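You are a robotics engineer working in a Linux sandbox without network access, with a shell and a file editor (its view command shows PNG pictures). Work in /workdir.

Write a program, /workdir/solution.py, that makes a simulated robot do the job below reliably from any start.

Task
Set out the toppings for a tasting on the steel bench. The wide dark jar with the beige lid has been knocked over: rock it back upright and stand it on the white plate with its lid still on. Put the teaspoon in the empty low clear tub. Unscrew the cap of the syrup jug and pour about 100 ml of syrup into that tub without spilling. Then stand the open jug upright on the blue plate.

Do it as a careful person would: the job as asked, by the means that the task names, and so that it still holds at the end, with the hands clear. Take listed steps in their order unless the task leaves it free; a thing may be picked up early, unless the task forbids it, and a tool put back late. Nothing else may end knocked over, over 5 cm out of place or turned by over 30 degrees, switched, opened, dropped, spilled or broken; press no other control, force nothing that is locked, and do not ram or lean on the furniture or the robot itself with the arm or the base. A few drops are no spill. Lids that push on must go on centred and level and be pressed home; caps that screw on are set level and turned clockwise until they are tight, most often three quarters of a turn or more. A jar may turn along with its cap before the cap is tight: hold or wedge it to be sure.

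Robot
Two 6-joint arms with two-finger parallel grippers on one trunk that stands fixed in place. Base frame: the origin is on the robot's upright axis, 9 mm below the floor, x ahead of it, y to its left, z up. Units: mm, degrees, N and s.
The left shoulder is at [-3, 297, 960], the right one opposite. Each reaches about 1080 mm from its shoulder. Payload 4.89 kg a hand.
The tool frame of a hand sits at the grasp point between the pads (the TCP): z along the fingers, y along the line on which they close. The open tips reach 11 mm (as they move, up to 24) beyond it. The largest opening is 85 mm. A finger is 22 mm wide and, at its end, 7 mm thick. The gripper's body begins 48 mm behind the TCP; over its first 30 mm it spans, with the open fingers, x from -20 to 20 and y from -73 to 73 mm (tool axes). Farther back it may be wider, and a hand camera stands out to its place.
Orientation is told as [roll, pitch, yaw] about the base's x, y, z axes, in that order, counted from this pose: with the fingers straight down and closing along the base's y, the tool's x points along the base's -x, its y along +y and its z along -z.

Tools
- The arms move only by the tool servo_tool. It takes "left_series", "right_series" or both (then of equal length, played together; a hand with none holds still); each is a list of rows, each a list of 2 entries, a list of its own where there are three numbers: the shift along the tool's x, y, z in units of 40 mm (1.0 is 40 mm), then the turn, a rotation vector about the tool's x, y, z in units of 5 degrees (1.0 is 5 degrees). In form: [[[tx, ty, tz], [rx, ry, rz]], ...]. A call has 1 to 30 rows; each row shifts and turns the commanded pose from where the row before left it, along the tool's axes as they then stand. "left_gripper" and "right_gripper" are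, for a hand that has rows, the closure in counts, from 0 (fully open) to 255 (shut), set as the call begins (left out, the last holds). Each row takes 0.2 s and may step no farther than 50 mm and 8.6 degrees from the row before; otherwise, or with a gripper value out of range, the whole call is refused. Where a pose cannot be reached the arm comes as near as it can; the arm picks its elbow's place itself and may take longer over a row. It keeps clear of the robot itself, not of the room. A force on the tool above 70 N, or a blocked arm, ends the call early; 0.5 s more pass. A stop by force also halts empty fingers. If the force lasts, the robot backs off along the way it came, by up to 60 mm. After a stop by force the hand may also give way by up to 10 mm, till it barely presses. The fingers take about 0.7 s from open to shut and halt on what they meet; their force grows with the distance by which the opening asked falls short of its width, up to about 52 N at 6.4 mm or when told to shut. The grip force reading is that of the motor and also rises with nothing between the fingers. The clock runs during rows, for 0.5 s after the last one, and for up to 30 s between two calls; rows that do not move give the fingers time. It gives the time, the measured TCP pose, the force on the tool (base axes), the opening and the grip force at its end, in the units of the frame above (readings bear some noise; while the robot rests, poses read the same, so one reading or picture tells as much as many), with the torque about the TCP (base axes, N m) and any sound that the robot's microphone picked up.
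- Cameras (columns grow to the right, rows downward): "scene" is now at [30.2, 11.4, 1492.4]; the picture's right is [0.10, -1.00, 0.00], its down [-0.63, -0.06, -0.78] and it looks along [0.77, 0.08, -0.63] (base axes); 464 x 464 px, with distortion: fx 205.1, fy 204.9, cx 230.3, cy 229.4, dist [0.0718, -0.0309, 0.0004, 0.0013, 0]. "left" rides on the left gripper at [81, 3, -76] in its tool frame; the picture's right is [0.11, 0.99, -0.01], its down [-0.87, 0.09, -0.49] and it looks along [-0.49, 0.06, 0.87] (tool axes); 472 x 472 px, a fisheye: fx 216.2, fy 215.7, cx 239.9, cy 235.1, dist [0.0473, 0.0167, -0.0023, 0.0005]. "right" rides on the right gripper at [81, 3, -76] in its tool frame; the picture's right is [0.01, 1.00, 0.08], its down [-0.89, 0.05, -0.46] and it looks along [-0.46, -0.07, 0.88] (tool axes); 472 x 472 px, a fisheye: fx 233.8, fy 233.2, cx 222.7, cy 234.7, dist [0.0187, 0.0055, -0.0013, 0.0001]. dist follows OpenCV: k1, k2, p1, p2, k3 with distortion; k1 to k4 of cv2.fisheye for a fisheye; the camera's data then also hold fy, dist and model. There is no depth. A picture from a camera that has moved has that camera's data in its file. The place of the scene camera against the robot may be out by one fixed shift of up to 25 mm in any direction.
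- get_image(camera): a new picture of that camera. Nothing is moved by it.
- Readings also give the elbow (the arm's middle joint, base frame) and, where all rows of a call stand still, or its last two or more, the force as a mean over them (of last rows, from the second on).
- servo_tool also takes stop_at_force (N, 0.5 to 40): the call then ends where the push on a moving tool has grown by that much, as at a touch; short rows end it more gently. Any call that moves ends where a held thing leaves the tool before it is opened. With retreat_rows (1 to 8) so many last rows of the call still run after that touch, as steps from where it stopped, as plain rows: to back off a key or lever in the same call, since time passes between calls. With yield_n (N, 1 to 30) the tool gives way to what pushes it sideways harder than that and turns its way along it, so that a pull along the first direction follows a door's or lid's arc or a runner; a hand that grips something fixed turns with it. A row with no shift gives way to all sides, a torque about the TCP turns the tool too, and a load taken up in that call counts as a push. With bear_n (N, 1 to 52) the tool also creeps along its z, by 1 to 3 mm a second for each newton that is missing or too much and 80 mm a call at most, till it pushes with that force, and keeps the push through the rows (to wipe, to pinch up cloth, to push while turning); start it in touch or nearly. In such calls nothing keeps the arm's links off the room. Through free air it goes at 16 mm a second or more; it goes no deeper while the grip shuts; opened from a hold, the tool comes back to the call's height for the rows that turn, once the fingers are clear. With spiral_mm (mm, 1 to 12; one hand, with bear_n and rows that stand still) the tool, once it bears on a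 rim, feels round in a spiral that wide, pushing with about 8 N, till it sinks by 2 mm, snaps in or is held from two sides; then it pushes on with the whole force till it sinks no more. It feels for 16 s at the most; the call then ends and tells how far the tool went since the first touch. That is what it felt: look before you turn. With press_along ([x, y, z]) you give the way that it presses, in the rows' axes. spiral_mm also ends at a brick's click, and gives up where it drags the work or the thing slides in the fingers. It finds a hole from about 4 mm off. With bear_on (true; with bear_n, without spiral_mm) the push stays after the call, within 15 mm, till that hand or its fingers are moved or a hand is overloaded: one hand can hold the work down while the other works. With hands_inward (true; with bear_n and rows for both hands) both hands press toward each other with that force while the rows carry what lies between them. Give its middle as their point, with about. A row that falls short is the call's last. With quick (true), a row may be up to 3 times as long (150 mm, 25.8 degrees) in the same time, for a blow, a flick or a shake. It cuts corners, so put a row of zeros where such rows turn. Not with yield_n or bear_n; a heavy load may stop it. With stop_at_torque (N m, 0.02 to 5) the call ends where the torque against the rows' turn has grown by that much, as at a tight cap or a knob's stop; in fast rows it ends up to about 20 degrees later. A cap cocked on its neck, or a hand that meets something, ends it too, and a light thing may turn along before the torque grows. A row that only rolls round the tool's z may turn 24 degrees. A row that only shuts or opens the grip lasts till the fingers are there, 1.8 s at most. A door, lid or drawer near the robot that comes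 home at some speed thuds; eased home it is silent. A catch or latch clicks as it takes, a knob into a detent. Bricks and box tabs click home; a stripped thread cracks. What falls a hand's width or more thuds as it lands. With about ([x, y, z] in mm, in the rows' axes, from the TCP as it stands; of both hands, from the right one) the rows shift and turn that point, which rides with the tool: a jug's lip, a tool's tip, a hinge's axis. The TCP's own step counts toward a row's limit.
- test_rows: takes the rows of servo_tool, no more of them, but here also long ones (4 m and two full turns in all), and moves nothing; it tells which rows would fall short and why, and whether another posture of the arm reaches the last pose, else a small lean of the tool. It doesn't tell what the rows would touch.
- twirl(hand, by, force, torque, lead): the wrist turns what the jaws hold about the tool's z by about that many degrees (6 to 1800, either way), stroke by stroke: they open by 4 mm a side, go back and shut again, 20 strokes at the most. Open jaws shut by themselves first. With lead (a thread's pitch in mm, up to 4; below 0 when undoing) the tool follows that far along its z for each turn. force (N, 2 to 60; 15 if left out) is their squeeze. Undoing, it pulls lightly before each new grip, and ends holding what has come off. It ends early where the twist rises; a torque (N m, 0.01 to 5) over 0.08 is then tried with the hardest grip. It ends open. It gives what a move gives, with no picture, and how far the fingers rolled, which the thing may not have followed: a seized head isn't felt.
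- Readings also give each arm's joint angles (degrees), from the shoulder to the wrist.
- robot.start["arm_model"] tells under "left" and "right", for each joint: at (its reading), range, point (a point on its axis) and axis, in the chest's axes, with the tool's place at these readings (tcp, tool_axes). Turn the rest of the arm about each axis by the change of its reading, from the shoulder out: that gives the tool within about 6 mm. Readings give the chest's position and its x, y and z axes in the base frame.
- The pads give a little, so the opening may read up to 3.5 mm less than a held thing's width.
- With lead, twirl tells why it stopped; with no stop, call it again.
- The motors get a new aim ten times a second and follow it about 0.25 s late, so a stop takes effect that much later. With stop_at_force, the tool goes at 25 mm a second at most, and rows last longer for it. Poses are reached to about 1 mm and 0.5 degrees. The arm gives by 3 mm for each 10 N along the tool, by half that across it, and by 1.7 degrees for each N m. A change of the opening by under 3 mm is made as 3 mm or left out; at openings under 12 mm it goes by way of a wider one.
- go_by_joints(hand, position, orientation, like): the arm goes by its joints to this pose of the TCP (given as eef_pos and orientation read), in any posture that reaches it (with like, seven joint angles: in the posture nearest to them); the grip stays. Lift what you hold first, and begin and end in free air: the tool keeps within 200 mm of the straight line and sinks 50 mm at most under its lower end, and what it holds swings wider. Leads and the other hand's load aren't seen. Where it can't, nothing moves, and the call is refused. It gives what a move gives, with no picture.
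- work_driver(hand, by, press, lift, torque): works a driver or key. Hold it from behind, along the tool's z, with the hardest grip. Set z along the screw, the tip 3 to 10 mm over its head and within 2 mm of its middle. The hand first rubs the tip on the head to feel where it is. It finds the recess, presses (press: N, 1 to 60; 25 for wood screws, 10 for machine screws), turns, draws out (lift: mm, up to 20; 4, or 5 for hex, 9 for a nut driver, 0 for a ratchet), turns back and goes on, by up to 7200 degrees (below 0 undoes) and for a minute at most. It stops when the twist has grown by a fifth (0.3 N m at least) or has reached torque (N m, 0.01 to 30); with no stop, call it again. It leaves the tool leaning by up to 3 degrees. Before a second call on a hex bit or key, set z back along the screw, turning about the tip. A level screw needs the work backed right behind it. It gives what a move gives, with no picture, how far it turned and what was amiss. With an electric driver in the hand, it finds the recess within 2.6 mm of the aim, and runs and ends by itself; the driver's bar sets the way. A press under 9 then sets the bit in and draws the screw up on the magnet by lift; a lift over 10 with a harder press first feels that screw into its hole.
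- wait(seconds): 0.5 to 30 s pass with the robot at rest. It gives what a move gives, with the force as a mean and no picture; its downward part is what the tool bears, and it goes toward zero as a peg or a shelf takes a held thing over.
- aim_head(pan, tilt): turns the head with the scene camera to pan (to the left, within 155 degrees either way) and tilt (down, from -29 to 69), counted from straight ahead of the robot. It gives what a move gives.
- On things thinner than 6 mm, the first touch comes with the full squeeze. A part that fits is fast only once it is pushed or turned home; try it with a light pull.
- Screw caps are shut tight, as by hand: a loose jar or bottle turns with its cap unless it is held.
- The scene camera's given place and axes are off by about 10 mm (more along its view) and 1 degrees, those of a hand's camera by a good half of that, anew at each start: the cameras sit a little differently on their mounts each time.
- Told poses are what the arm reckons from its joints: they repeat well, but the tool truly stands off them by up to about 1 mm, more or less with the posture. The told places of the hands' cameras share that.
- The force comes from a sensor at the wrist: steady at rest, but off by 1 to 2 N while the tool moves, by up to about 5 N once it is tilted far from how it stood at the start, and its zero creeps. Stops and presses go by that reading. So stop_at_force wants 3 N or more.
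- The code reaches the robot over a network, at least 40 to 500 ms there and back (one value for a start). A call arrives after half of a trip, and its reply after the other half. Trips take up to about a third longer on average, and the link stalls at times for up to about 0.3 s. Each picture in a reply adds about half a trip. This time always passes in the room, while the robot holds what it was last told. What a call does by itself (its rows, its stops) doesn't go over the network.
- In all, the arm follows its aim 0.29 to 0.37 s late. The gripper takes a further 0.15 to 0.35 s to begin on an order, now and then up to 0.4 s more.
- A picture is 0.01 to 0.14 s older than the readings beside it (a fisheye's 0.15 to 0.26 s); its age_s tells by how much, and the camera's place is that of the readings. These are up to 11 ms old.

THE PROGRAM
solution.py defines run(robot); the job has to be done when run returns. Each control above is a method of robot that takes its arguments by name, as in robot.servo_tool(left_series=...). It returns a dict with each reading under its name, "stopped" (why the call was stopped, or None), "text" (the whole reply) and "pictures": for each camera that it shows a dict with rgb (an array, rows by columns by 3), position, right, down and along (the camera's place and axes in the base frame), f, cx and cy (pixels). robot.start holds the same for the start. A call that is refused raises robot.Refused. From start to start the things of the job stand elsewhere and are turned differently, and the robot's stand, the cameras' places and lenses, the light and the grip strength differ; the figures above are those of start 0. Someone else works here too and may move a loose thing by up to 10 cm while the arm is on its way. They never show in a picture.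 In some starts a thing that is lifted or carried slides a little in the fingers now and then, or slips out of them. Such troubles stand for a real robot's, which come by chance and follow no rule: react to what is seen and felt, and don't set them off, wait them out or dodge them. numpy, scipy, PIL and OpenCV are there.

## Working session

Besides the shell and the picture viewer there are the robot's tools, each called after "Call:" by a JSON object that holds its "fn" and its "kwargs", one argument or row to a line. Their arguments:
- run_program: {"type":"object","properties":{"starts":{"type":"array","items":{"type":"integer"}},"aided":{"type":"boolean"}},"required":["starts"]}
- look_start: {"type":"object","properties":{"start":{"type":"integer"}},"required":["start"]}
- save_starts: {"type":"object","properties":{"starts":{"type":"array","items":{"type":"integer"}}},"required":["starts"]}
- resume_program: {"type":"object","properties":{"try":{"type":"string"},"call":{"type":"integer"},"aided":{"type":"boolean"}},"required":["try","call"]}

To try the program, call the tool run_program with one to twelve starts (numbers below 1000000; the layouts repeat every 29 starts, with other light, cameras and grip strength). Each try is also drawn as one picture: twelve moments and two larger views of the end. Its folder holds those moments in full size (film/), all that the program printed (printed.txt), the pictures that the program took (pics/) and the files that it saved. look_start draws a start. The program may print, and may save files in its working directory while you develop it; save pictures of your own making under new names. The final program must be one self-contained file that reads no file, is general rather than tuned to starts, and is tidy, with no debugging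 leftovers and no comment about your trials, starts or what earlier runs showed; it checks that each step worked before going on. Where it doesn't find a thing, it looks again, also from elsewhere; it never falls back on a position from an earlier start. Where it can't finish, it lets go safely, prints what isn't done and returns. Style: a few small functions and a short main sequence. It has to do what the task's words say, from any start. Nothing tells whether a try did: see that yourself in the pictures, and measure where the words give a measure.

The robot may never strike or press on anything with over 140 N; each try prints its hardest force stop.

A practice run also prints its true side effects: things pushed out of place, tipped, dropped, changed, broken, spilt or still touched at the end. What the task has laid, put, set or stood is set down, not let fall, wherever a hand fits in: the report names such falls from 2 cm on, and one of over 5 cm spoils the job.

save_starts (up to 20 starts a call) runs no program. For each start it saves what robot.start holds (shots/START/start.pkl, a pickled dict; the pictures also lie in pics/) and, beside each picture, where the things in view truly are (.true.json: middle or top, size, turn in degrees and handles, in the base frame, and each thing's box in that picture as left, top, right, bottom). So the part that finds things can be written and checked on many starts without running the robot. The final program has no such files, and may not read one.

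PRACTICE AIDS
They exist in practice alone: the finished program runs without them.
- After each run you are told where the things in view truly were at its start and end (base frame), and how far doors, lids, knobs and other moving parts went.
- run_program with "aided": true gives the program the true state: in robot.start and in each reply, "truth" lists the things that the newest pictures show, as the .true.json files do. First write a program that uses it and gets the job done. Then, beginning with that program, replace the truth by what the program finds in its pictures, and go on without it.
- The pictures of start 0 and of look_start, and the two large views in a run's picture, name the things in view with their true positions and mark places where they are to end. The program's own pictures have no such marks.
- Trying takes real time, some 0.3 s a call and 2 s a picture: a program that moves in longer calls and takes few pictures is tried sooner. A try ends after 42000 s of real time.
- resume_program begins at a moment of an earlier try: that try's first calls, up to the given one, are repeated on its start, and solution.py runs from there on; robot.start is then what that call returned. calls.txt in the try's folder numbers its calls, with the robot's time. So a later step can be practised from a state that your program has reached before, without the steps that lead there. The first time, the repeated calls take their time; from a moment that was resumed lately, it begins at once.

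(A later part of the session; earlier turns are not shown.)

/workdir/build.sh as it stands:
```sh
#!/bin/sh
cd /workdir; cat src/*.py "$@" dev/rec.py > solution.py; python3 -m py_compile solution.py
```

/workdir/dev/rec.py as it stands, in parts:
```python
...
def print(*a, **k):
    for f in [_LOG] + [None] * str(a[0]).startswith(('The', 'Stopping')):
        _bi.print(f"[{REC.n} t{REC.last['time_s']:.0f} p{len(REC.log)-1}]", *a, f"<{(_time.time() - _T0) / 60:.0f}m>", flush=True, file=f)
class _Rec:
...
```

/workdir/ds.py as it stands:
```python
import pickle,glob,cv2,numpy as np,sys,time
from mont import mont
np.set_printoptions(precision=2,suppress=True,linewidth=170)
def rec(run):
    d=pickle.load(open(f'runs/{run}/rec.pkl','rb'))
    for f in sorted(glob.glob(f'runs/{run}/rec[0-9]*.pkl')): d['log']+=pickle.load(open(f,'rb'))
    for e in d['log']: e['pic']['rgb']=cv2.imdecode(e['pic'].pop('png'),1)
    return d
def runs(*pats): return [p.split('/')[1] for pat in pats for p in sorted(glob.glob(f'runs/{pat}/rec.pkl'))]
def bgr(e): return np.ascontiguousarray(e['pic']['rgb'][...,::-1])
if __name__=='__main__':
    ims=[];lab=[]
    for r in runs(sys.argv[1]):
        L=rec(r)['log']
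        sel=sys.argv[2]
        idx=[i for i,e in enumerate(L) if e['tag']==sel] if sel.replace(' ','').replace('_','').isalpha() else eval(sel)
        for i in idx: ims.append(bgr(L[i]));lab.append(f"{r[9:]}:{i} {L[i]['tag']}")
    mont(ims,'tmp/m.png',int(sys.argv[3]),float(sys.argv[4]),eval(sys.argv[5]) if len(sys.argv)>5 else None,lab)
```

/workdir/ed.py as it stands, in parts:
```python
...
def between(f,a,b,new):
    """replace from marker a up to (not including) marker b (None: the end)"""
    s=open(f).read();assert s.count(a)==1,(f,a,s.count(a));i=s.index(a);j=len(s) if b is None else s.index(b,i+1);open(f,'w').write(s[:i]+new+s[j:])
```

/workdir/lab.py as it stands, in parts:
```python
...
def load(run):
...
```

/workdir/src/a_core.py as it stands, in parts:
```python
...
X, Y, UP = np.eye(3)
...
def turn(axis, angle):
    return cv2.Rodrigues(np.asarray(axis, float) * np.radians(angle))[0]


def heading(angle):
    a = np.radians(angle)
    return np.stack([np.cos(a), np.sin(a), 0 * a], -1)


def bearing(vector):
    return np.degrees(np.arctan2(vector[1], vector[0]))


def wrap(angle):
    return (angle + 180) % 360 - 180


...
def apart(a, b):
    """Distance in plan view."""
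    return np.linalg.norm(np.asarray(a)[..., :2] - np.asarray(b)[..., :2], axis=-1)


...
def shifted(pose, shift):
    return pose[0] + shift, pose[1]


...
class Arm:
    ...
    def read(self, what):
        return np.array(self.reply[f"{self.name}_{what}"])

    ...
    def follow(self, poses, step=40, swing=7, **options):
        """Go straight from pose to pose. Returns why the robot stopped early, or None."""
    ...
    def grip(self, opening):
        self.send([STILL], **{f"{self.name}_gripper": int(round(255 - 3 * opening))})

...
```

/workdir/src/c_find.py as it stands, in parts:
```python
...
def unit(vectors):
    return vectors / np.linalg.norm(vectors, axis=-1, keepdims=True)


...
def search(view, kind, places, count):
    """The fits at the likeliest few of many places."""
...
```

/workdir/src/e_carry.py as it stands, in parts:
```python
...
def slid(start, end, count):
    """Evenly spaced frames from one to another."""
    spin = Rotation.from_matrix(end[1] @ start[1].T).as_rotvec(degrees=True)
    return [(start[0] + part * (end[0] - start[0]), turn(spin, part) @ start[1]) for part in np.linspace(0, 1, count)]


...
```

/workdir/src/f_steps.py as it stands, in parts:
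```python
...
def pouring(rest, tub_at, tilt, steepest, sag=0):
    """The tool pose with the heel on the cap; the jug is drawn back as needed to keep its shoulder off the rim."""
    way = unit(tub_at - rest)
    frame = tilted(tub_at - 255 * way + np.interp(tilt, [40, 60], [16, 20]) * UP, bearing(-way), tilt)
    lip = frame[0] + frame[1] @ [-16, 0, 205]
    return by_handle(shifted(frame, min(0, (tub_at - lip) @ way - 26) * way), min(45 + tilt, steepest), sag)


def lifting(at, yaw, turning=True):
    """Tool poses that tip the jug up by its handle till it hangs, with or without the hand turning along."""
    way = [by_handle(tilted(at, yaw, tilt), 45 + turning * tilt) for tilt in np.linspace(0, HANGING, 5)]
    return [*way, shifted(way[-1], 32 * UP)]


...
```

```bash
cd /workdir && cat lab.py | head -60; sed -n 195,212p runs/052_start207/calls.txt | cut -c1-600; ls runs/052_start207 runs/052_start207/film; cat dev/rec.py
```

```text
"""offline bench: loads src parts, gives views with truth"""
import glob,os,pickle,time,sys
from ds import *
for f in sorted(glob.glob('/workdir/src/[a-z]_*.py')): exec(compile(open(f).read(),f,'exec'))
if os.path.exists('tmp/m.png'): os.remove('tmp/m.png')
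def pose_of(reply,h):
    return np.array(reply[h+'_eef_pos']),Rotation.from_euler('xyz',reply[h+'_orientation'],True).as_matrix()@DOWN
def simplify(ts,T=None):
    T={} if T is None else T
    for t in ts or []:
        if 'foot_top_z' not in t: continue
        c=np.array(t['centre'],float);n=t['name'];z=t['foot_top_z'][0];p=np.r_[c[:2],z]
        if 'plate' in n: T.setdefault('plates',{})[round(c[1]/20)]=p
        elif 'spread jar' in n:
            az=t['yaw']%180-90
            T['jar']=(p-70*heading(az)*(t['tilt']>45),az,t['tilt'])
        elif 'syrup jug' in n: T['jug']=(p-4*heading(t['yaw']),t['yaw'],t['tilt'])
        elif 'portion tub' in n: T['tub']=(p,0);T.setdefault('z0',z)
        elif 'teaspoon' in n: T['spoon']=(p,t['yaw'],t['tilt'])
        elif 'jug cap' in n: T['cap']=(p,0)
    if 'plates' in T:
        P=sorted(T['plates'].values(),key=lambda p:p[1]);T['blue']=(P[0],0);T['white']=(P[-1],0)
    return T
def load(run):
    d=rec(run);f=f'tmp/lens_{run}.pkl'
    if not os.path.exists(f):
        pickle.dump({h:lens_error(View(d['start']['pictures'][h],pose_of(d['start'],h),np.zeros(3))) for h in('left','right')},open(f,'wb'))
    le=pickle.load(open(f,'rb'));T={};V=[]
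    for e in d['log']:
        v=View(e['pic'],pose_of(e['reply'],e['cam']),le[e['cam']]);v.tag=e['tag'];v.cam=e['cam'];v.T=simplify(e['truth']);v.e=e;V.append(v);simplify(e['truth'],T)
    T['pan']=d['start']['head pan, tilt'][0]
    return V,T
def rect(v,c,yaw,hx,hy,res=1,layer=None):
    x,y=np.meshgrid(np.arange(-hx,hx+.01,res),np.arange(hy,-hy-.01,-res))
    P=c+x[...,None]*heading(yaw)+y[...,None]*heading(yaw+90)
    if layer is not None: return v.read(layer,P)
    return np.nan_to_num(np.stack([v.read(v.picture['rgb'][...,k].astype(np.float32),P) for k in(2,1,0)],-1)).astype(np.uint8)
class FakeRobot:
    def __init__(s,start): s.start=start
def fake_bench(start,z0=850):
    b=Bench.__new__(Bench);r=FakeRobot(start);b.robot=r;b.arms=[Arm(r,'right'),Arm(r,'left')];b.facing=start['head pan, tilt'][0];b.level=z0
    b.active,b.things,b.clutter,b.syrup,b.pours,b.homes,b.alarms=None,{},np.zeros((0,4)),0,0,{},[]
    b.margin,b.misses,b.sides=5,Counter(),deque([0,35,-35])
    return b
def state(run,step):
    import re
    d=pickle.load(open(f'runs/{run}/rec.pkl','rb'))
    n=int(re.findall(r'\[(\d+) t\d+ p-?\d+\] ===== '+step,open(f'runs/{run}/log.txt').read())[0])
    b=fake_bench(d['start']);b.__dict__.update(pickle.loads(d['states'][n])[0]);return b
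195 373.7 s servo_tool
196 376.0 s servo_tool
197 376.9 s servo_tool
198 377.0 s get_image
199 378.7 s servo_tool
200 379.6 s servo_tool
201 381.9 s servo_tool
202 383.9 s servo_tool
203 390.2 s servo_tool
204 391.8 s servo_tool
205 393.6 s servo_tool
206 395.3 s servo_tool
207 400.0 s servo_tool
208 400.9 s servo_tool
209 401.0 s get_image
210 403.0 s servo_tool
211 403.9 s servo_tool
212 403.9 s get_image
runs/052_start207:
calls.txt
film
film.png
log.txt
pics
printed.txt
rec.pkl
rec060.pkl
rec120.pkl
rec180.pkl
solution.py

runs/052_start207/film:
00_0s.png
01_44s.png
02_96s.png
03_149s.png
04_209s.png
05_305s.png
06_476s.png
07_665s.png
08_819s.png
09_959s.png
10_1192s.png
11_1351s.png


# ---- development only: record every picture with the truth
import pickle as _pickle, builtins as _bi, time as _time
_T0 = _time.time()
np.set_printoptions(precision=1, suppress=True, linewidth=170)
_run = run
_LOG = open('log.txt', 'w')
def print(*a, **k):
    for f in [_LOG] + [None] * str(a[0]).startswith(('The', 'Stopping')):
        _bi.print(f"[{REC.n} t{REC.last['time_s']:.0f} p{len(REC.log)-1}]", *a, f"<{(_time.time() - _T0) / 60:.0f}m>", flush=True, file=f)
class _Rec:
    def __init__(s, robot):
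        s.__dict__.update(_r=robot, log=[], last=robot.start, tag='', n=0, states={}, calls=[])
    def __getattr__(s, name):
        f = getattr(s._r, name)
        if name in ('start', 'Refused'): return f
        def g(**k):
            r = f(**k); s.n += 1
            assert s.n < 700, 'dev limit'
            if name == 'get_image':
                c = dict(r['pictures'][k['camera']]); c['png'] = cv2.imencode('.png', c.pop('rgb'))[1]
                s.log.append(dict(pic=c, cam=k['camera'], truth=r.get('truth'), tag=s.tag, call=s.n,
                                  reply={a: b for a, b in s.last.items() if a not in ('pictures', 'text', 'truth', 'arm_model')}))
                if s.tag == 'pour': print('   true', [(t['name'][-7:], t['tilt'], t['centre']) for t in r.get('truth') or [] if 'jug' in t['name']])
            else:
                s.last = r
                s.calls.append((s.n, {a: b for a, b in r.items() if a not in ('pictures', 'text', 'truth', 'arm_model')}))
                if r['stopped']: print('STOP', r['stopped'][:110])
                for key in r:
                    if 'reach' in key or 'sound' in key or 'hear' in key: print('NOTE', key, str(r[key])[:150])
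            return r
        return g
def _tagged(owner, name, tag, after=None):
    f = owner[name] if isinstance(owner, dict) else getattr(owner, name)
    def g(*a, **k):
        old, REC.tag = REC.tag, tag(*a)
        try: r = f(*a, **k)
        finally: REC.tag = old
        if after: after(r, *a)
        return r
    if isinstance(owner, dict): owner[name] = g
    else: setattr(owner, name, g)
def _true(name):
    key = {'lying jar': 'spread jar', 'jar': 'spread jar', 'jug': 'syrup jug', 'open jug': 'syrup jug', 'cap': 'jug cap', 'spoon': 'teaspoon'}.get(name, 'side plate' if 'plate' in name else 'portion tub')
    for t in REC.log[-1]['truth'] or []:
        if key in t['name']:
            c = np.array([*t['centre'][:2], t['foot_top_z'][0]]); yaw = t['yaw']
            if name == 'lying jar': yaw = yaw % 180 - 90
            yield c + heading(yaw) * {'lying jar': -70, 'jug': -4, 'open jug': -4, 'spoon': 47}.get(name, 0), yaw, t['tilt']
def _confirmed(r, bench, names, *a):
    belief, r, at, yaw = r
    t = min(_true(r), key=lambda t: apart(t[0], at), default=None)
    print('see' if belief >= 1 else 'WEAK', r, '%.2f' % belief, at, round(yaw), *(['err', at - t[0], round(wrap(yaw - t[1])) if r in ('jug', 'open jug', 'spoon', 'lying jar') else '', 'tilt', t[2]] if t else []))
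_tagged(Bench, 'examine', lambda b, names, name, *a: name, _confirmed)
_tagged(Bench, 'survey', lambda *a: 'survey')
_tagged(Bench, 'feel_level', lambda *a: '', lambda r, b: print('level', b.level, r, [float(t[0][2]) for t in _true('tub')]))
_tagged(globals(), 'approach', lambda b, arm, name, pose, *a: (print('approach', name, arm.name, 'pitch', round(np.degrees(np.arcsin(-pose[1][2, 2].clip(-1, 1))))), 'hover ' + name)[1])
_tagged(globals(), 'meter', lambda *a: 'pour')
_tagged(globals(), 'check_target', lambda b, name: 'target ' + name)
_tagged(globals(), 'pinch', lambda *a: '', lambda r, arm, *a: print('pinch', arm.read('opening'), arm.read('grasp_force')))
_tagged(globals(), 'seize', lambda *a: '', lambda r, arm, *a: print('grip', arm.read('opening'), arm.read('grasp_force')))
_tagged(globals(), 'persist', lambda step, b, *a: (print('=====', step.__name__), REC.states.update({REC.n: _pickle.dumps(({k: v for k, v in b.__dict__.items() if k not in ('robot', 'arms', 'active', 'view')}, b.active and b.active.name, [{k: v for k, v in a.__dict__.items() if k not in ('robot', 'reply')} for a in b.arms]))}), step.__name__)[2])
def run(robot):
    global REC
    REC = _Rec(robot)
    if '_RESUME' in globals():
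        n, first, blob = _RESUME; REC.n = n
        state, active, arms = _pickle.loads(blob); todo = [False]
        def init(b, r):
            b.__dict__.update(state); b.robot = r; b.arms = [Arm.__new__(Arm) for _ in arms]; b.view = None
            for a, d in zip(b.arms, arms): a.__dict__.update(d, robot=r, reply=r.start)
            b.active = next(a for a in b.arms if a.name == active)
        Bench.__init__ = init
        old = persist
        def skip(step, *a):
            todo[0] |= step.__name__ == first
            return old(step, *a) if todo[0] else None
        globals()['persist'] = skip
    try: _run(REC)
    finally:
        _pickle.dump(dict(start=robot.start, log=REC.log[:60], states=REC.states, calls=REC.calls), open('rec.pkl', 'wb'))
        for k in range(60, len(REC.log), 60): _pickle.dump(REC.log[k:k + 60], open(f'rec{k:03d}.pkl', 'wb'))
```

View /workdir/runs/052_start207/film.png

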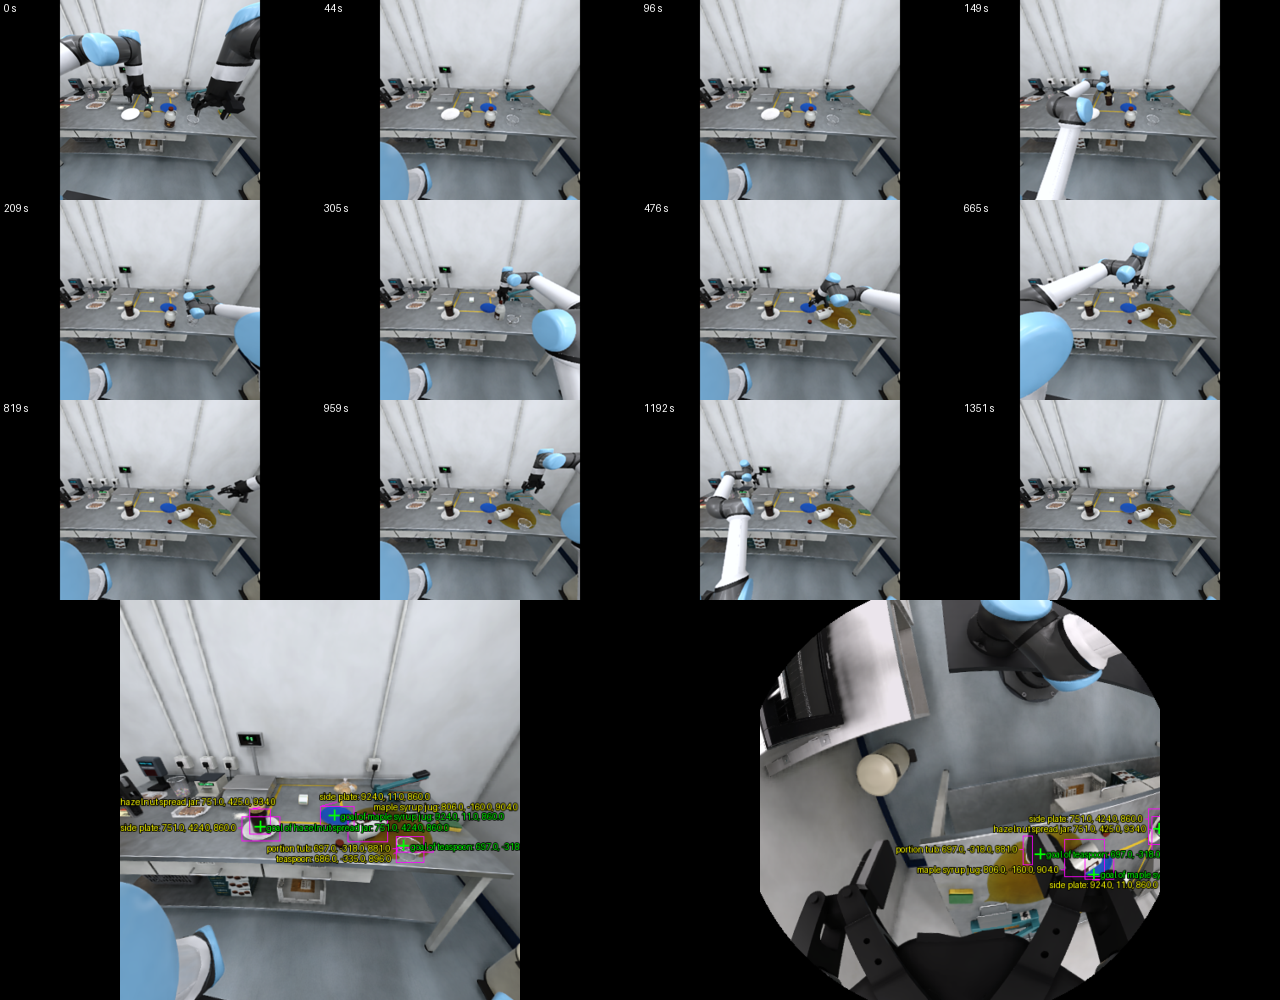

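```bash
cd /workdir && cat > tmp/a207.py <<'E'
exec(open('lab.py').read())
np.set_printoptions(precision=1,suppress=True,linewidth=170)
d=pickle.load(open('runs/052_start207/rec.pkl','rb'))
for n,r in d['calls']:
    if 199<=n<=206: print(n,r['time_s'],r['right_eef_pos'],r['right_orientation'],r['right_force'],r['right_opening'],r['stopped'],[ (k,r[k]) for k in r if 'sound' in k or 'hear' in k])
for e in d['log'][37:42]:
    print(e['call'],e['tag'],[(t['name'][-9:],t['centre'],t['tilt'],t['yaw']) for t in e['truth'] if 'jug' in t['name'] or 'tub' in t['name']])
at,yaw=np.array([782.2+1.8,-106.1-5.2,850.3]),141
cap=np.array([699.9,-18.6,850.3]);tub=np.array([725.3,-225.4,850.3])
for p in [*lifting(at,yaw),shifted(pouring(cap,tub,22,100),16*UP)]: print(p[0],p[1][:,2],bearing(p[1][:,2]))
E
python3 tmp/a207.py; grep -H "held thing left" runs/*/log.txt | grep STOP | wc -l; for f in $(grep -l "held thing left" runs/*/log.txt); do grep -B1 "STOP.*held thing left" $f | grep -A1 pinch | sed "s|^|$f |" | cut -c1-150; done
```

```text
199 378.7 [742.3, -74.7, 1107.8] [0.0, 45.2, 141.0] [0.1, -1.1, -2.7] 34.9 None []
200 379.6 [742.5, -76.9, 1070.9] [0.0, 45.3, 141.0] [0.9, -1.0, -3.0] 34.9 None []
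201 381.9 [742.3, -76.7, 1035.5] [0.0, 45.2, 141.0] [0.5, -1.9, -2.8] 34.9 None []
202 383.9 [742.3, -76.7, 1035.6] [-0.5, 45.0, 140.5] [1.0, -2.2, -2.7] 9.9 None []
203 390.2 [704.3, -4.2, 1091.4] [0.1, 23.1, 99.7] [0.1, -1.8, -0.7] 6.7 stopped in row 30 (right hand): the held thing left the tool; the commanded pose is now the measured one []
204 391.8 [704.2, -4.0, 1091.5] [0.1, 23.1, 99.7] [0.0, -1.6, -0.8] 34.9 None []
205 393.6 [703.9, -5.1, 1149.3] [-0.2, 22.9, 99.7] [-0.2, -1.1, -1.4] 34.9 None []
206 395.3 [703.9, -5.2, 1149.2] [-0.1, 23.0, 99.7] [-0.3, -1.2, -1.5] 84.8 None []
194 open jug [('syrup jug', [778.0, -105.0, 953.0], 0, 139.0), ('rtion tub', [729.0, -224.0, 881.0], 0, -46.0), ('jug cap', [703.0, -17.0, 860.0], 0, -174.0)]
198 hover open jug [('syrup jug', [778.0, -105.0, 953.0], 0, 139.0), ('rtion tub', [729.0, -224.0, 881.0], 0, -46.0), ('jug cap', [703.0, -17.0, 860.0], 0, -174.0)]
209 tub [('syrup jug', [806.0, -160.0, 904.0], 90, 31.0), ('rtion tub', [697.0, -318.0, 881.0], 0, -116.0), ('jug cap', [701.0, -13.0, 860.0], 0, -173.0)]
212 tub [('syrup jug', [806.0, -160.0, 904.0], 90, 31.0), ('rtion tub', [697.0, -318.0, 881.0], 0, -116.0), ('jug cap', [701.0, -13.0, 860.0], 0, -173.0)]
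215 pour_syrup [('syrup jug', [806.0, -160.0, 904.0], 90, 31.0), ('rtion tub', [697.0, -318.0, 881.0], 0, -116.0), ('jug cap', [701.0, -13.0, 860.0], 0, -173.0)]
[ 744.5  -79.3 1036.1] [ 0.5 -0.4 -0.7] -39.00000000000003
[ 758.4  -90.6 1044.4] [ 0.5 -0.4 -0.8] -39.00000000000003
[ 772.9 -102.3 1051. ] [ 0.4 -0.4 -0.8] -39.00000000000003
[ 787.7 -114.3 1055.8] [ 0.4 -0.3 -0.9] -39.00000000000003
[ 802.9 -126.6 1058.7] [ 0.3 -0.2 -0.9] -39.00000000000003
[ 802.9 -126.6 1090.7] [ 0.3 -0.2 -0.9] -39.00000000000003
[ 697.2    3.6 1090.7] [ 0.  -0.4 -0.9] -82.99777475150384
46
runs/037_start12/log.txt [57 t115 p13] pinch 81.6 17.2 <3m>
runs/037_start12/log.txt [58 t120 p13] STOP stopped in row 24 (left hand): the held thing left the tool; the commanded pose is now the measured one <3
runs/037_start15/log.txt [239 t453 p43] pinch 10.6 44.6 <12m>
runs/037_start15/log.txt [240 t456 p43] STOP stopped in row 16 (right hand): the held thing left the tool; the commanded pose is now the measured one 
runs/037_start17/log.txt [85 t176 p18] pinch 80.3 32.4 <4m>
runs/037_start17/log.txt [86 t180 p18] STOP stopped in row 13 (left hand): the held thing left the tool; the commanded pose is now the measured one <5
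runs/037_start3/log.txt [80 t180 p17] pinch 80.8 17.6 <5m>
runs/037_start3/log.txt [81 t185 p17] STOP stopped in row 20 (left hand): the held thing left the tool; the commanded pose is now the measured one <5m
runs/037_start5/log.txt [77 t178 p17] pinch 80.8 16.9 <5m>
runs/037_start5/log.txt [78 t184 p17] STOP stopped in row 24 (left hand): the held thing left the tool; the commanded pose is now the measured one <5m
runs/047_start148/log.txt [202 t392 p38] pinch 10.4 39.8 <13m>
runs/047_start148/log.txt [203 t397 p38] STOP stopped in row 23 (right hand): the held thing left the tool; the commanded pose is now the measured one
runs/047_start156/log.txt [226 t499 p42] pinch 10.1 20.7 <19m>
runs/047_start156/log.txt [227 t506 p42] STOP stopped in row 24 (right hand): the held thing left the tool; the commanded pose is now the measured one
runs/047_start156/log.txt --
runs/047_start156/log.txt [277 t606 p52] pinch 10.1 55.1 <23m>
runs/047_start156/log.txt [278 t610 p52] STOP stopped in row 15 (right hand): the held thing left the tool; the commanded pose is now the measured one
runs/052_start207/log.txt [202 t384 p38] pinch 9.9 16.3 <13m>
runs/052_start207/log.txt [203 t390 p38] STOP stopped in row 30 (right hand): the held thing left the tool; the commanded pose is now the measured one
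```

```bash
cd /workdir && cat > tmp/danger.py <<'E'
exec(open('lab.py').read())
import re
np.set_printoptions(precision=0,suppress=True,linewidth=170)
for f in sorted(glob.glob('runs/04[0-9]*/log.txt')+glob.glob('runs/05*/log.txt')):
    L=open(f).read().split('\n');T={}
    for i,l in enumerate(L):
        m=re.search(r'see (tub|cap|open jug) \S+ \[(.*?)\] (\S+)',l)
        if m: T[m[1]]=(np.array(m[2].split(),float),float(m[3]))
        if '] pinch' in l and len(T)==3:
            at,yaw=T['open jug'];cap=T['cap'][0];tub=T['tub'][0]
            way=unit(tub-cap);end=tub-255*way
            rel=turn(UP,-bearing(way))@(at-cap)
            # footprint centres along the way
            a=lifting(at,yaw)[-1][0];b=pouring(cap,tub,22,100)[0];dy=wrap(bearing(-way)-yaw)
            s=np.linspace(0,1,101);off=apart(a,at)
            c=a+(b-a)*s[:,None]+off*heading(yaw+dy*s)
            d=apart(c,cap)<68
            n=int(max(apart(a,b)/10,abs(dy)/3))+1
            print(f[5:-8],'rel',rel[:2],'dyaw',round(dy),'len',round(apart(a,b)),'rows',n,'danger %.2f'%d.mean(),'mm',round(d.mean()*apart(a,b)),L[i+1][12:50] if 'STOP' in L[i+1] and 'held' in L[i+1] else '')
E
python3 tmp/danger.py
```

```text
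047_start146 rel [-118.   26.] dyaw -22 len 83 rows 9 danger 0.31 mm 26 
047_start148 rel [ 92. -77.] dyaw 27 len 162 rows 17 danger 0.66 mm 107 8] STOP stopped in row 23 (right hand)
047_start148 rel [  33. -106.] dyaw 5 len 135 rows 14 danger 0.63 mm 85 
047_start149 rel [-117.  -32.] dyaw -39 len 80 rows 13 danger 0.31 mm 24 
047_start150 rel [-115.   41.] dyaw -22 len 86 rows 9 danger 0.30 mm 26 
047_start151 rel [-121.   15.] dyaw -31 len 83 rows 11 danger 0.29 mm 24 
047_start153 rel [-93.  78.] dyaw -3 len 91 rows 10 danger 0.33 mm 30 
047_start156 rel [-123.  -11.] dyaw -31 len 80 rows 11 danger 0.27 mm 21 2] STOP stopped in row 24 (right hand)
047_start156 rel [-119.    3.] dyaw -27 len 79 rows 9 danger 0.31 mm 24 2] STOP stopped in row 15 (right hand)
047_start156 rel [-119.   25.] dyaw -25 len 85 rows 9 danger 0.31 mm 26 
047_start157 rel [-121.    2.] dyaw -3 len 76 rows 8 danger 0.31 mm 23 
047_start158 rel [-58. 100.] dyaw -25 len 111 rows 12 danger 0.45 mm 50 
047_start160 rel [81. 90.] dyaw -14 len 159 rows 16 danger 0.64 mm 102 
047_start161 rel [102. -59.] dyaw 71 len 153 rows 24 danger 0.70 mm 108 
047_start162 rel [ 94. -80.] dyaw 40 len 162 rows 17 danger 0.64 mm 104 
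048_start153 rel [-90.  86.] dyaw -1 len 95 rows 10 danger 0.32 mm 30 
048_start176 rel [-113.  -35.] dyaw -33 len 75 rows 11 danger 0.32 mm 24 
048_start181 rel [88. 70.] dyaw -29 len 156 rows 16 danger 0.70 mm 110 
048_start182 rel [-112.   48.] dyaw -2 len 83 rows 9 danger 0.32 mm 26 
048_start188 rel [91. 71.] dyaw -55 len 154 rows 19 danger 0.69 mm 107 
048_start194 rel [-119.   26.] dyaw -33 len 86 rows 11 danger 0.29 mm 25 
048_start197 rel [101. -70.] dyaw 55 len 163 rows 19 danger 0.66 mm 108 
048_start198 rel [ 92. -78.] dyaw 23 len 161 rows 17 danger 0.66 mm 107 
048_start199 rel [-115.   31.] dyaw -1 len 79 rows 8 danger 0.35 mm 27 
048_start202 rel [ 90. -82.] dyaw 25 len 161 rows 17 danger 0.65 mm 105 
052_start203 rel [83. 83.] dyaw -25 len 155 rows 16 danger 0.66 mm 103 
052_start204 rel [-124.   24.] dyaw -23 len 83 rows 9 danger 0.23 mm 19 
052_start207 rel [97. 71.] dyaw -44 len 163 rows 17 danger 0.67 mm 109 8] STOP stopped in row 30 (right hand)
052_start208 rel [-114.   39.] dyaw -21 len 87 rows 9 danger 0.34 mm 29 
052_start209 rel [-112.   41.] dyaw -29 len 88 rows 10 danger 0.31 mm 27 
052_start210 rel [-88.  85.] dyaw -14 len 100 rows 11 danger 0.36 mm 36 
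052_start212 rel [92. 78.] dyaw -55 len 162 rows 19 danger 0.67 mm 109 
052_start213 rel [-84.  88.] dyaw 8 len 93 rows 10 danger 0.37 mm 34 
052_start221 rel [-119.   14.] dyaw -4 len 75 rows 8 danger 0.31 mm 23 
052_start222 rel [-113.   54.] dyaw -5 len 84 rows 9 danger 0.26 mm 22 
```

```bash
cd /workdir && grep -A14 "] pinch" runs/047_start156/log.txt | cut -c1-140 | head -50; grep -A9 "] pinch" runs/047_start148/log.txt | cut -c1-140 | head -12; cat resume.py; cat ed.py; ls dev
```

```text
[226 t499 p42] pinch 10.1 20.7 <19m>
[227 t506 p42] STOP stopped in row 24 (right hand): the held thing left the tool; the commanded pose is now the measured one <19m>
[231 t518 p42] Looking again, as the right arm stopped in row 24 (right hand): the held thing left the tool; the commanded pose is now the m
[234 t525 p43] see tub 1.60 [ 775.5 -276.7  854.7] 0 err [ 1.5 -1.7 -1.3]  tilt 0 <20m>
[237 t530 p44] see cap 1.20 [734.  -70.2 854.7] 0 err [ 1.   0.8 -1.3]  tilt 0 <21m>
[243 t538 p46] WEAK open jug 0.93 [719.5  29.2 854.7] 96 err [-2.7 20.2  4.7] 3 tilt 15 <21m>
[249 t549 p48] see open jug 1.35 [716.9  30.5 854.7] 96 err [-5.3 21.5  4.7] 3 tilt 15 <21m>
[249 t549 p48] approach open jug right pitch 90 <21m>
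[254 t565 p48] grip 33.1 96.8 <22m>
[264 t584 p49] see tub 1.59 [ 775.5 -276.7  854.7] 0 err [ 1.5 -1.7 -1.3]  tilt 0 <23m>
[267 t588 p50] see cap 1.56 [734.5 -70.2 854.7] 0 err [ 0.5 -1.2 -1.3]  tilt 0 <23m>
[270 t594 p51] see open jug 1.53 [714.3  47.6 854.7] 128 err [ 1.9 -0.2 -1.3] 1 tilt 0 <23m>
[270 t594 p51] approach open jug right pitch 45 <23m>
[273 t598 p52] DEV hover open jug 0.99 [0.  0.1 0. ] <23m>
[277 t606 p52] pinch 10.1 55.1 <23m>
[278 t610 p52] STOP stopped in row 15 (right hand): the held thing left the tool; the commanded pose is now the measured one <24m>
[281 t616 p52] Looking again, as the right arm stopped in row 15 (right hand): the held thing left the tool; the commanded pose is now the m
[284 t623 p53] see tub 1.60 [ 774.  -276.7  854.7] 0 err [ 0.  -1.7 -1.3]  tilt 0 <24m>
[287 t627 p54] see cap 1.71 [733.  -70.2 854.7] 0 err [-1.  -1.2 -1.3]  tilt 0 <24m>
[293 t637 p56] see open jug 1.36 [732.2  22.9 854.7] 129 err [-1.3  1.1 -1.3] 0 tilt 0 <25m>
[293 t637 p56] approach open jug left pitch 90 <25m>
[299 t657 p56] grip 32.8 96.5 <25m>
[310 t681 p57] see tub 1.59 [ 774.  -276.7  854.7] 0 err [ 0.  -1.7 -1.3]  tilt 0 <26m>
[313 t686 p58] see cap 1.68 [732.4 -70.2 854.7] 0 err [-1.6 -1.2 -1.3]  tilt 0 <26m>
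[316 t693 p59] see open jug 1.40 [733.5  51.7 854.7] 126 err [-0.9  1.9 -1.3] 0 tilt 0 <27m>
[316 t693 p59] approach open jug right pitch 45 <27m>
[320 t705 p60] DEV hover open jug 0.97 [ 3.  -2.2  0. ] <27m>
[324 t713 p60] pinch 10.1 26.6 <27m>
[326 t722 p60] STOP stopped in row 13 (right hand): the force on the tool changed by as much as was asked; the commanded pose now  <28m>
[326 t722 p60] DEV landed True 3.6 [ 0.2  0.3 -8.9] <28m>
[329 t728 p61] DEV target tub 0.68 [2.2 3.2 0. ] <28m>
[332 t733 p62]    true [('rup jug', 62, [745.0, -137.0, 967.0]), ('jug cap', 0, [734.0, -69.0, 866.0])] <29m>
[332 t733 p62] DEV pour 70 1.0 0 0.0 [ 0.2 -1.  -3. ] [-0.3 -0.1  0. ] 10.5 <29m>
[335 t739 p63]    true [('rup jug', 64, [746.0, -140.0, 965.0]), ('jug cap', 0, [734.0, -69.0, 866.0])] <33m>
[335 t739 p63] DEV pour 71.7 1.0 0 0.0 [-0.8  0.9 -6.4] [-0.2 -0.1  0. ] 10.5 <33m>
[338 t744 p64]    true [('rup jug', 65, [746.0, -143.0, 963.0]), ('jug cap', 0, [734.0, -69.0, 866.0])] <39m>
[338 t744 p64] DEV pour 73.4 1.0 0 0.0 [ 0.   0.5 -5.7] [-0.3 -0.1  0. ] 10.5 <39m>
[341 t750 p65]    true [('rup jug', 67, [746.0, -146.0, 961.0]), ('jug cap', 0, [734.0, -69.0, 866.0])] <45m>
[341 t750 p65] DEV pour 75.1 1.0 0 0.0 [-0.7  0.5 -6.1] [-0.2 -0.1 -0. ] 10.5 <45m>
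[344 t755 p66]    true [('rup jug', 69, [747.0, -148.0, 959.0]), ('jug cap', 0, [734.0, -69.0, 866.0])] <54m>
[344 t755 p66] DEV pour 76.8 1.0 0 0.0 [-0.4  0.9 -6.6] [-0.2 -0.1  0. ] 10.5 <54m>
[347 t761 p67]    true [('rup jug', 71, [747.0, -151.0, 957.0]), ('jug cap', 0, [734.0, -69.0, 866.0])] <64m>
[202 t392 p38] pinch 10.4 39.8 <13m>
[203 t397 p38] STOP stopped in row 23 (right hand): the held thing left the tool; the commanded pose is now the measured one <14m>
[206 t402 p38] Looking again, as the right arm stopped in row 23 (right hand): the held thing left the tool; the commanded pose is now the m
[209 t407 p39] see tub 1.59 [ 667.4 -162.8  841.6] 0 err [4.4 1.2 0.6]  tilt 0 <15m>
[215 t414 p41] see cap 1.87 [ 670.8 -496.3  841.6] 0 err [2.8 0.7 0.6]  tilt 0 <15m>
[221 t420 p43] see open jug 1.59 [ 731.  -355.1  841.6] 244 err [2.3 1.3 0.6] -1 tilt 0 <16m>
[221 t420 p43] approach open jug right pitch 90 <16m>
[226 t432 p43] grip 32.8 66.5 <16m>
[236 t448 p44] see tub 1.63 [ 664.9 -163.3  841.6] 0 err [1.9 0.7 0.6]  tilt 0 <17m>
[239 t452 p45] see cap 1.86 [ 670.8 -495.7  841.6] 0 err [2.8 1.3 0.6]  tilt 0 <17m>
--
[272 t505 p51] pinch 10.0 35.8 <19m>
"""python3 resume.py RUN STEP [extra.py]: builds a solution that starts at that step"""
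import sys,pickle,os,re
run,step=sys.argv[1:3]
n=[int(m) for m in re.findall(r'\[(\d+) t\d+ p-?\d+\] ===== '+step,open(f'runs/{run}/log.txt').read())][0]
st=pickle.load(open(f'runs/{run}/rec.pkl','rb'))['states'][n]
open('tmp/state.py','w').write(f'\n_RESUME={n,step,st!r}\n'.replace(repr(repr(st)),repr(st)))
os.system('./build.sh tmp/state.py '+' '.join(sys.argv[3:]));print('resume',run,'at call',n)
def sub(f,a,b):
    s=open(f).read();assert s.count(a)==1,(f,a,s.count(a));open(f,'w').write(s.replace(a,b))
def between(f,a,b,new):
    """replace from marker a up to (not including) marker b (None: the end)"""
    s=open(f).read();assert s.count(a)==1,(f,a,s.count(a));i=s.index(a);j=len(s) if b is None else s.index(b,i+1);open(f,'w').write(s[:i]+new+s[j:])
base.py
cam.py
collect.py
e1.py
e10.py
e11.py
e12.py
e13.py
e14.py
e15.py
e16.py
e17.py
e18.py
e19.py
e2.py
e20.py
e21.py
e3.py
e4.py
e5.py
e6.py
e7.py
e8.py
e9.py
oj.py
rec.py
```

```bash
cd /workdir && cat build.sh final.sh && cat > dev/s207.py <<'E'

def run(robot):
    global REC
    REC = _Rec(robot)
    arm = Arm.__new__(Arm); arm.robot, arm.name, arm.reply = REC, 'right', robot.start
    arm.mirror = np.diag([1., -1, 1]); arm.base = arm.mirror @ [60, 420, 960]
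    at, yaw = np.array([782.2 + 1.8, -106.1 - 5.2, 850.3]), 141
    at = at + (np.array([742.3, -76.7, 0]) - lifting(at, yaw)[0][0]) * [1, 1, 0]
    cap, tub = np.array([699.9, -18.6, 850.3]), np.array([725.3, -225.4, 850.3])
    arm.aim = lifting(at, yaw)[0]
    def show():
        r = robot.get_image(camera='scene')
        _bi.print([(t['name'][-7:], t['tilt'], t['yaw'], t['centre']) for t in r['truth'] if 'jug' in t['name'] or 'tub' in t['name']])
    _bi.print(arm.follow([*lifting(at, yaw), shifted(pouring(cap, tub, 22, 100), 16 * UP)], step=10, swing=3), arm.read('eef_pos'), arm.read('force'))
    for k in range(3): show()
E
./build.sh dev/s207.py
```

```text
#!/bin/sh
cd /workdir; cat src/*.py "$@" dev/rec.py > solution.py; python3 -m py_compile solution.py
#!/bin/sh
cd /workdir; cat src/*.py | grep -v 'print("DEV' > solution.py; python3 -m py_compile solution.py; awk 'length>120' solution.py; wc -l solution.py
```

Call:
{"fn": "resume_program", "kwargs": {
  "try": "052_start207",
  "call": 202,
  "aided": true
}}

```text
start 207: the program ran to its end; ended at 391 s after 4 calls; force stops 0; side effects: maple tipped; spilled 301 ml or g; roll plate was pushed out of place; maple was dropped, not set down; something was spilt; picture: runs/053_start207/film.png
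truly, at the start (base frame, mm): hazelnut spread jar middle [807.0, 234.0, 897.0], turned 96.0 degrees; side plate middle [751.0, 424.0, 860.0], turned -83.0 degrees; maple syrup jug middle [666.0, -14.0, 953.0], turned -102.0 degrees; portion tub middle [731.0, -226.0, 881.0], turned -45.0 degrees; side plate middle [924.0, 11.0, 860.0], turned 92.0 degrees; teaspoon middle [957.0, -317.0, 858.0], turned 98.0 degrees; jug cap middle [667.0, -10.0, 1049.0], turned -36.0 degrees
truly, at the end (base frame, mm): hazelnut spread jar middle [751.0, 425.0, 934.0], turned 105.0 degrees; side plate middle [751.0, 424.0, 860.0], turned -83.0 degrees; maple syrup jug middle [885.0, -163.0, 901.0], turned -92.0 degrees; portion tub middle [729.0, -224.0, 881.0], turned -46.0 degrees; side plate middle [996.0, 44.0, 861.0], turned 79.0 degrees; teaspoon middle [733.0, -245.0, 896.0], turned 117.0 degrees; jug cap middle [720.0, -19.0, 860.0], turned -174.0 degrees; sample drawer middle [764.0, 106.0, 727.0], slid to 0.0 (shut 0.0, open 360.0); jar lid middle [751.0, 425.0, 1004.0], turned 115.0 degrees
truly, parts that move: sample drawer slides from 0 (shut) to 360 (open) mm: 0 at the start, 0 to 0 on the way, 0 at the end; sealer time dial turns from 0 (shut) to 180 (open) degrees: 0 at the start, 0 to 0 on the way, 0 at the end; sealer arm turns from 0 (shut) to 20 (open) degrees: -0 at the start, -0 to -0 on the way, -0 at the end; ticket drawer slides from 0 (shut) to 360 (open) mm: 0 at the start, 0 to 0 on the way, 0 at the end
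stopped in row 30 (right hand): the held thing left the tool; the commanded pose is now the measured one [ 703.1   -4.5 1091.3] [ 0.6 -2.  -0.6]
[('rup jug', 90, -92.0, [887.0, -117.0, 904.0]), ('ion tub', 0, -46.0, [729.0, -224.0, 881.0]), ('jug cap', 0, -174.0, [720.0, -19.0, 860.0])]
[('rup jug', 90, -92.0, [886.0, -140.0, 903.0]), ('ion tub', 0, -46.0, [729.0, -224.0, 881.0]), ('jug cap', 0, -174.0, [720.0, -19.0, 860.0])]
[('rup jug', 90, -92.0, [886.0, -155.0, 902.0]), ('ion tub', 0, -46.0, [729.0, -224.0, 881.0]), ('jug cap', 0, -174.0, [720.0, -19.0, 860.0])]
```

```bash
cd /workdir && python3 - <<'E'
from ed import *
between('dev/s207.py',"    _bi.print(arm.follow(",None,'''    way = lifting(at, yaw)
    way += slid(way[-1], shifted(pouring(cap, tub, 22, 100), 16 * UP), 18)[1:]
    _bi.print(arm.follow(way[:6 + 7], step=10, swing=3), arm.read('eef_pos'), arm.read('force'), arm.read('opening'), arm.read('grasp_force'))
    show(); robot.get_image(camera='right')
    for k in range(13, 23, 3):
        why = arm.follow(way[k:k + 3], step=10, swing=3)
        _bi.print(k, why, arm.read('eef_pos'), arm.read('force'), arm.read('opening'), arm.read('grasp_force'))
        show(); robot.get_image(camera='right')
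        if why: break
''')
E
./build.sh dev/s207.py
```

```text
(no output)
```

Call:
{"fn": "resume_program", "kwargs": {
  "try": "052_start207",
  "call": 202,
  "aided": true
}}

```text
start 207: the program ran to its end; ended at 395 s after 15 calls; force stops 0; side effects: maple is still touched; picture: runs/054_start207/film.png
truly, at the start (base frame, mm): hazelnut spread jar middle [807.0, 234.0, 897.0], turned 96.0 degrees; side plate middle [751.0, 424.0, 860.0], turned -83.0 degrees; maple syrup jug middle [666.0, -14.0, 953.0], turned -102.0 degrees; portion tub middle [731.0, -226.0, 881.0], turned -45.0 degrees; side plate middle [924.0, 11.0, 860.0], turned 92.0 degrees; teaspoon middle [957.0, -317.0, 858.0], turned 98.0 degrees; jug cap middle [667.0, -10.0, 1049.0], turned -36.0 degrees
truly, at the end (base frame, mm): hazelnut spread jar middle [751.0, 425.0, 934.0], turned 105.0 degrees; side plate middle [751.0, 424.0, 860.0], turned -83.0 degrees; maple syrup jug middle [698.0, -9.0, 995.0], turned 97.0 degrees; portion tub middle [729.0, -224.0, 881.0], turned -46.0 degrees; side plate middle [924.0, 11.0, 860.0], turned 92.0 degrees; teaspoon middle [733.0, -245.0, 896.0], turned 117.0 degrees; jug cap middle [703.0, -17.0, 860.0], turned -174.0 degrees; sample drawer middle [764.0, 106.0, 727.0], slid to 0.0 (shut 0.0, open 360.0); jar lid middle [751.0, 425.0, 1004.0], turned 115.0 degrees
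truly, parts that move: sample drawer slides from 0 (shut) to 360 (open) mm: 0 at the start, 0 to 0 on the way, 0 at the end
None [ 758.1  -71.6 1090.3] [  0.2  -1.5 -14.4] 9.9 15.9
[('rup jug', 21, 123.0, [765.0, -82.0, 994.0]), ('ion tub', 0, -46.0, [729.0, -224.0, 881.0]), ('jug cap', 0, -174.0, [703.0, -17.0, 860.0])]
13 None [ 739.9  -49.3 1090.9] [  1.2  -0.4 -13.9] 9.9 16.4
[('rup jug', 21, 115.0, [745.0, -61.0, 994.0]), ('ion tub', 0, -46.0, [729.0, -224.0, 881.0]), ('jug cap', 0, -174.0, [703.0, -17.0, 860.0])]
16 None [ 721.3  -26.1 1091. ] [  0.1  -1.2 -13.5] 9.9 16.4
[('rup jug', 21, 108.0, [725.0, -39.0, 994.0]), ('ion tub', 0, -46.0, [729.0, -224.0, 881.0]), ('jug cap', 0, -174.0, [703.0, -17.0, 860.0])]
19 None [ 703.5   -3.9 1090.4] [  0.   -1.  -13.8] 9.9 15.7
[('rup jug', 21, 100.0, [705.0, -16.0, 994.0]), ('ion tub', 0, -46.0, [729.0, -224.0, 881.0]), ('jug cap', 0, -174.0, [703.0, -17.0, 860.0])]
22 None [ 697.3    3.6 1091.3] [  0.2  -1.3 -13.9] 9.9 16.6
[('rup jug', 21, 97.0, [698.0, -9.0, 995.0]), ('ion tub', 0, -46.0, [729.0, -224.0, 881.0]), ('jug cap', 0, -174.0, [703.0, -17.0, 860.0])]
```

```bash
cd /workdir && python3 - <<'E'
from ed import *
between('dev/s207.py',"    _bi.print(arm.follow(",None,'''    _bi.print(arm.follow(way[:K], step=10, swing=3), arm.read('eef_pos'))
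    arm.grip(16)
    for k in range(2): show()
K = 15
''')
E
./build.sh dev/s207.py
```

```text
(no output)
```

Call:
{"fn": "resume_program", "kwargs": {
  "try": "052_start207",
  "call": 202,
  "aided": true
}}

```text
start 207: the program ran to its end; ended at 390 s after 4 calls; force stops 0; side effects: none; picture: runs/055_start207/film.png
truly, at the start (base frame, mm): hazelnut spread jar middle [807.0, 234.0, 897.0], turned 96.0 degrees; side plate middle [751.0, 424.0, 860.0], turned -83.0 degrees; maple syrup jug middle [666.0, -14.0, 953.0], turned -102.0 degrees; portion tub middle [731.0, -226.0, 881.0], turned -45.0 degrees; side plate middle [924.0, 11.0, 860.0], turned 92.0 degrees; teaspoon middle [957.0, -317.0, 858.0], turned 98.0 degrees; jug cap middle [667.0, -10.0, 1049.0], turned -36.0 degrees
truly, at the end (base frame, mm): hazelnut spread jar middle [751.0, 425.0, 934.0], turned 105.0 degrees; side plate middle [751.0, 424.0, 860.0], turned -83.0 degrees; maple syrup jug middle [761.0, -49.0, 962.0], turned 115.0 degrees; portion tub middle [729.0, -224.0, 881.0], turned -46.0 degrees; side plate middle [924.0, 11.0, 860.0], turned 92.0 degrees; teaspoon middle [733.0, -245.0, 896.0], turned 117.0 degrees; jug cap middle [701.0, -14.0, 860.0], turned -176.0 degrees; sample drawer middle [764.0, 106.0, 727.0], slid to 0.0 (shut 0.0, open 360.0)
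truly, parts that move: sample drawer slides from 0 (shut) to 360 (open) mm: 0 at the start, 0 to 0 on the way, 0 at the end
None [ 746.6  -56.5 1090.7]
[('rup jug', 18, 115.0, [760.0, -50.0, 962.0]), ('ion tub', 0, -46.0, [729.0, -224.0, 881.0]), ('jug cap', 0, -176.0, [701.0, -14.0, 861.0])]
[('rup jug', 18, 115.0, [760.0, -50.0, 962.0]), ('ion tub', 0, -46.0, [729.0, -224.0, 881.0]), ('jug cap', 0, -176.0, [701.0, -14.0, 861.0])]
```

```bash
cd /workdir && sed -i 's/^K = .*/K = 19/' dev/s207.py && ./build.sh dev/s207.py
```

```text
(no output)
```

Call:
{"fn": "resume_program", "kwargs": {
  "try": "052_start207",
  "call": 202,
  "aided": true
}}

```text
start 207: the program ran to its end; ended at 391 s after 4 calls; force stops 0; side effects: maple tipped; spilled 308 ml or g; portion tub was pushed out of place; maple was dropped, not set down; something was spilt; picture: runs/056_start207/film.png
truly, at the start (base frame, mm): hazelnut spread jar middle [807.0, 234.0, 897.0], turned 96.0 degrees; side plate middle [751.0, 424.0, 860.0], turned -83.0 degrees; maple syrup jug middle [666.0, -14.0, 953.0], turned -102.0 degrees; portion tub middle [731.0, -226.0, 881.0], turned -45.0 degrees; side plate middle [924.0, 11.0, 860.0], turned 92.0 degrees; teaspoon middle [957.0, -317.0, 858.0], turned 98.0 degrees; jug cap middle [667.0, -10.0, 1049.0], turned -36.0 degrees
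truly, at the end (base frame, mm): hazelnut spread jar middle [751.0, 425.0, 934.0], turned 105.0 degrees; side plate middle [751.0, 424.0, 860.0], turned -83.0 degrees; maple syrup jug middle [787.0, -176.0, 904.0], turned -138.0 degrees; portion tub middle [700.0, -286.0, 881.0], turned -97.0 degrees; side plate middle [924.0, 11.0, 860.0], turned 92.0 degrees; teaspoon middle [701.0, -307.0, 896.0], turned 79.0 degrees; jug cap middle [703.0, -20.0, 860.0], turned -173.0 degrees; sample drawer middle [764.0, 106.0, 727.0], slid to 0.0 (shut 0.0, open 360.0)
truly, parts that move: sample drawer slides from 0 (shut) to 360 (open) mm: 0 at the start, 0 to 0 on the way, 0 at the end
None [ 722.1  -26.2 1090.9]
[('rup jug', 90, -138.0, [787.0, -176.0, 904.0]), ('ion tub', 0, -97.0, [700.0, -286.0, 881.0]), ('jug cap', 0, -173.0, [703.0, -20.0, 860.0])]
[('rup jug', 90, -138.0, [787.0, -176.0, 904.0]), ('ion tub', 0, -97.0, [700.0, -286.0, 881.0]), ('jug cap', 0, -173.0, [703.0, -20.0, 860.0])]
```

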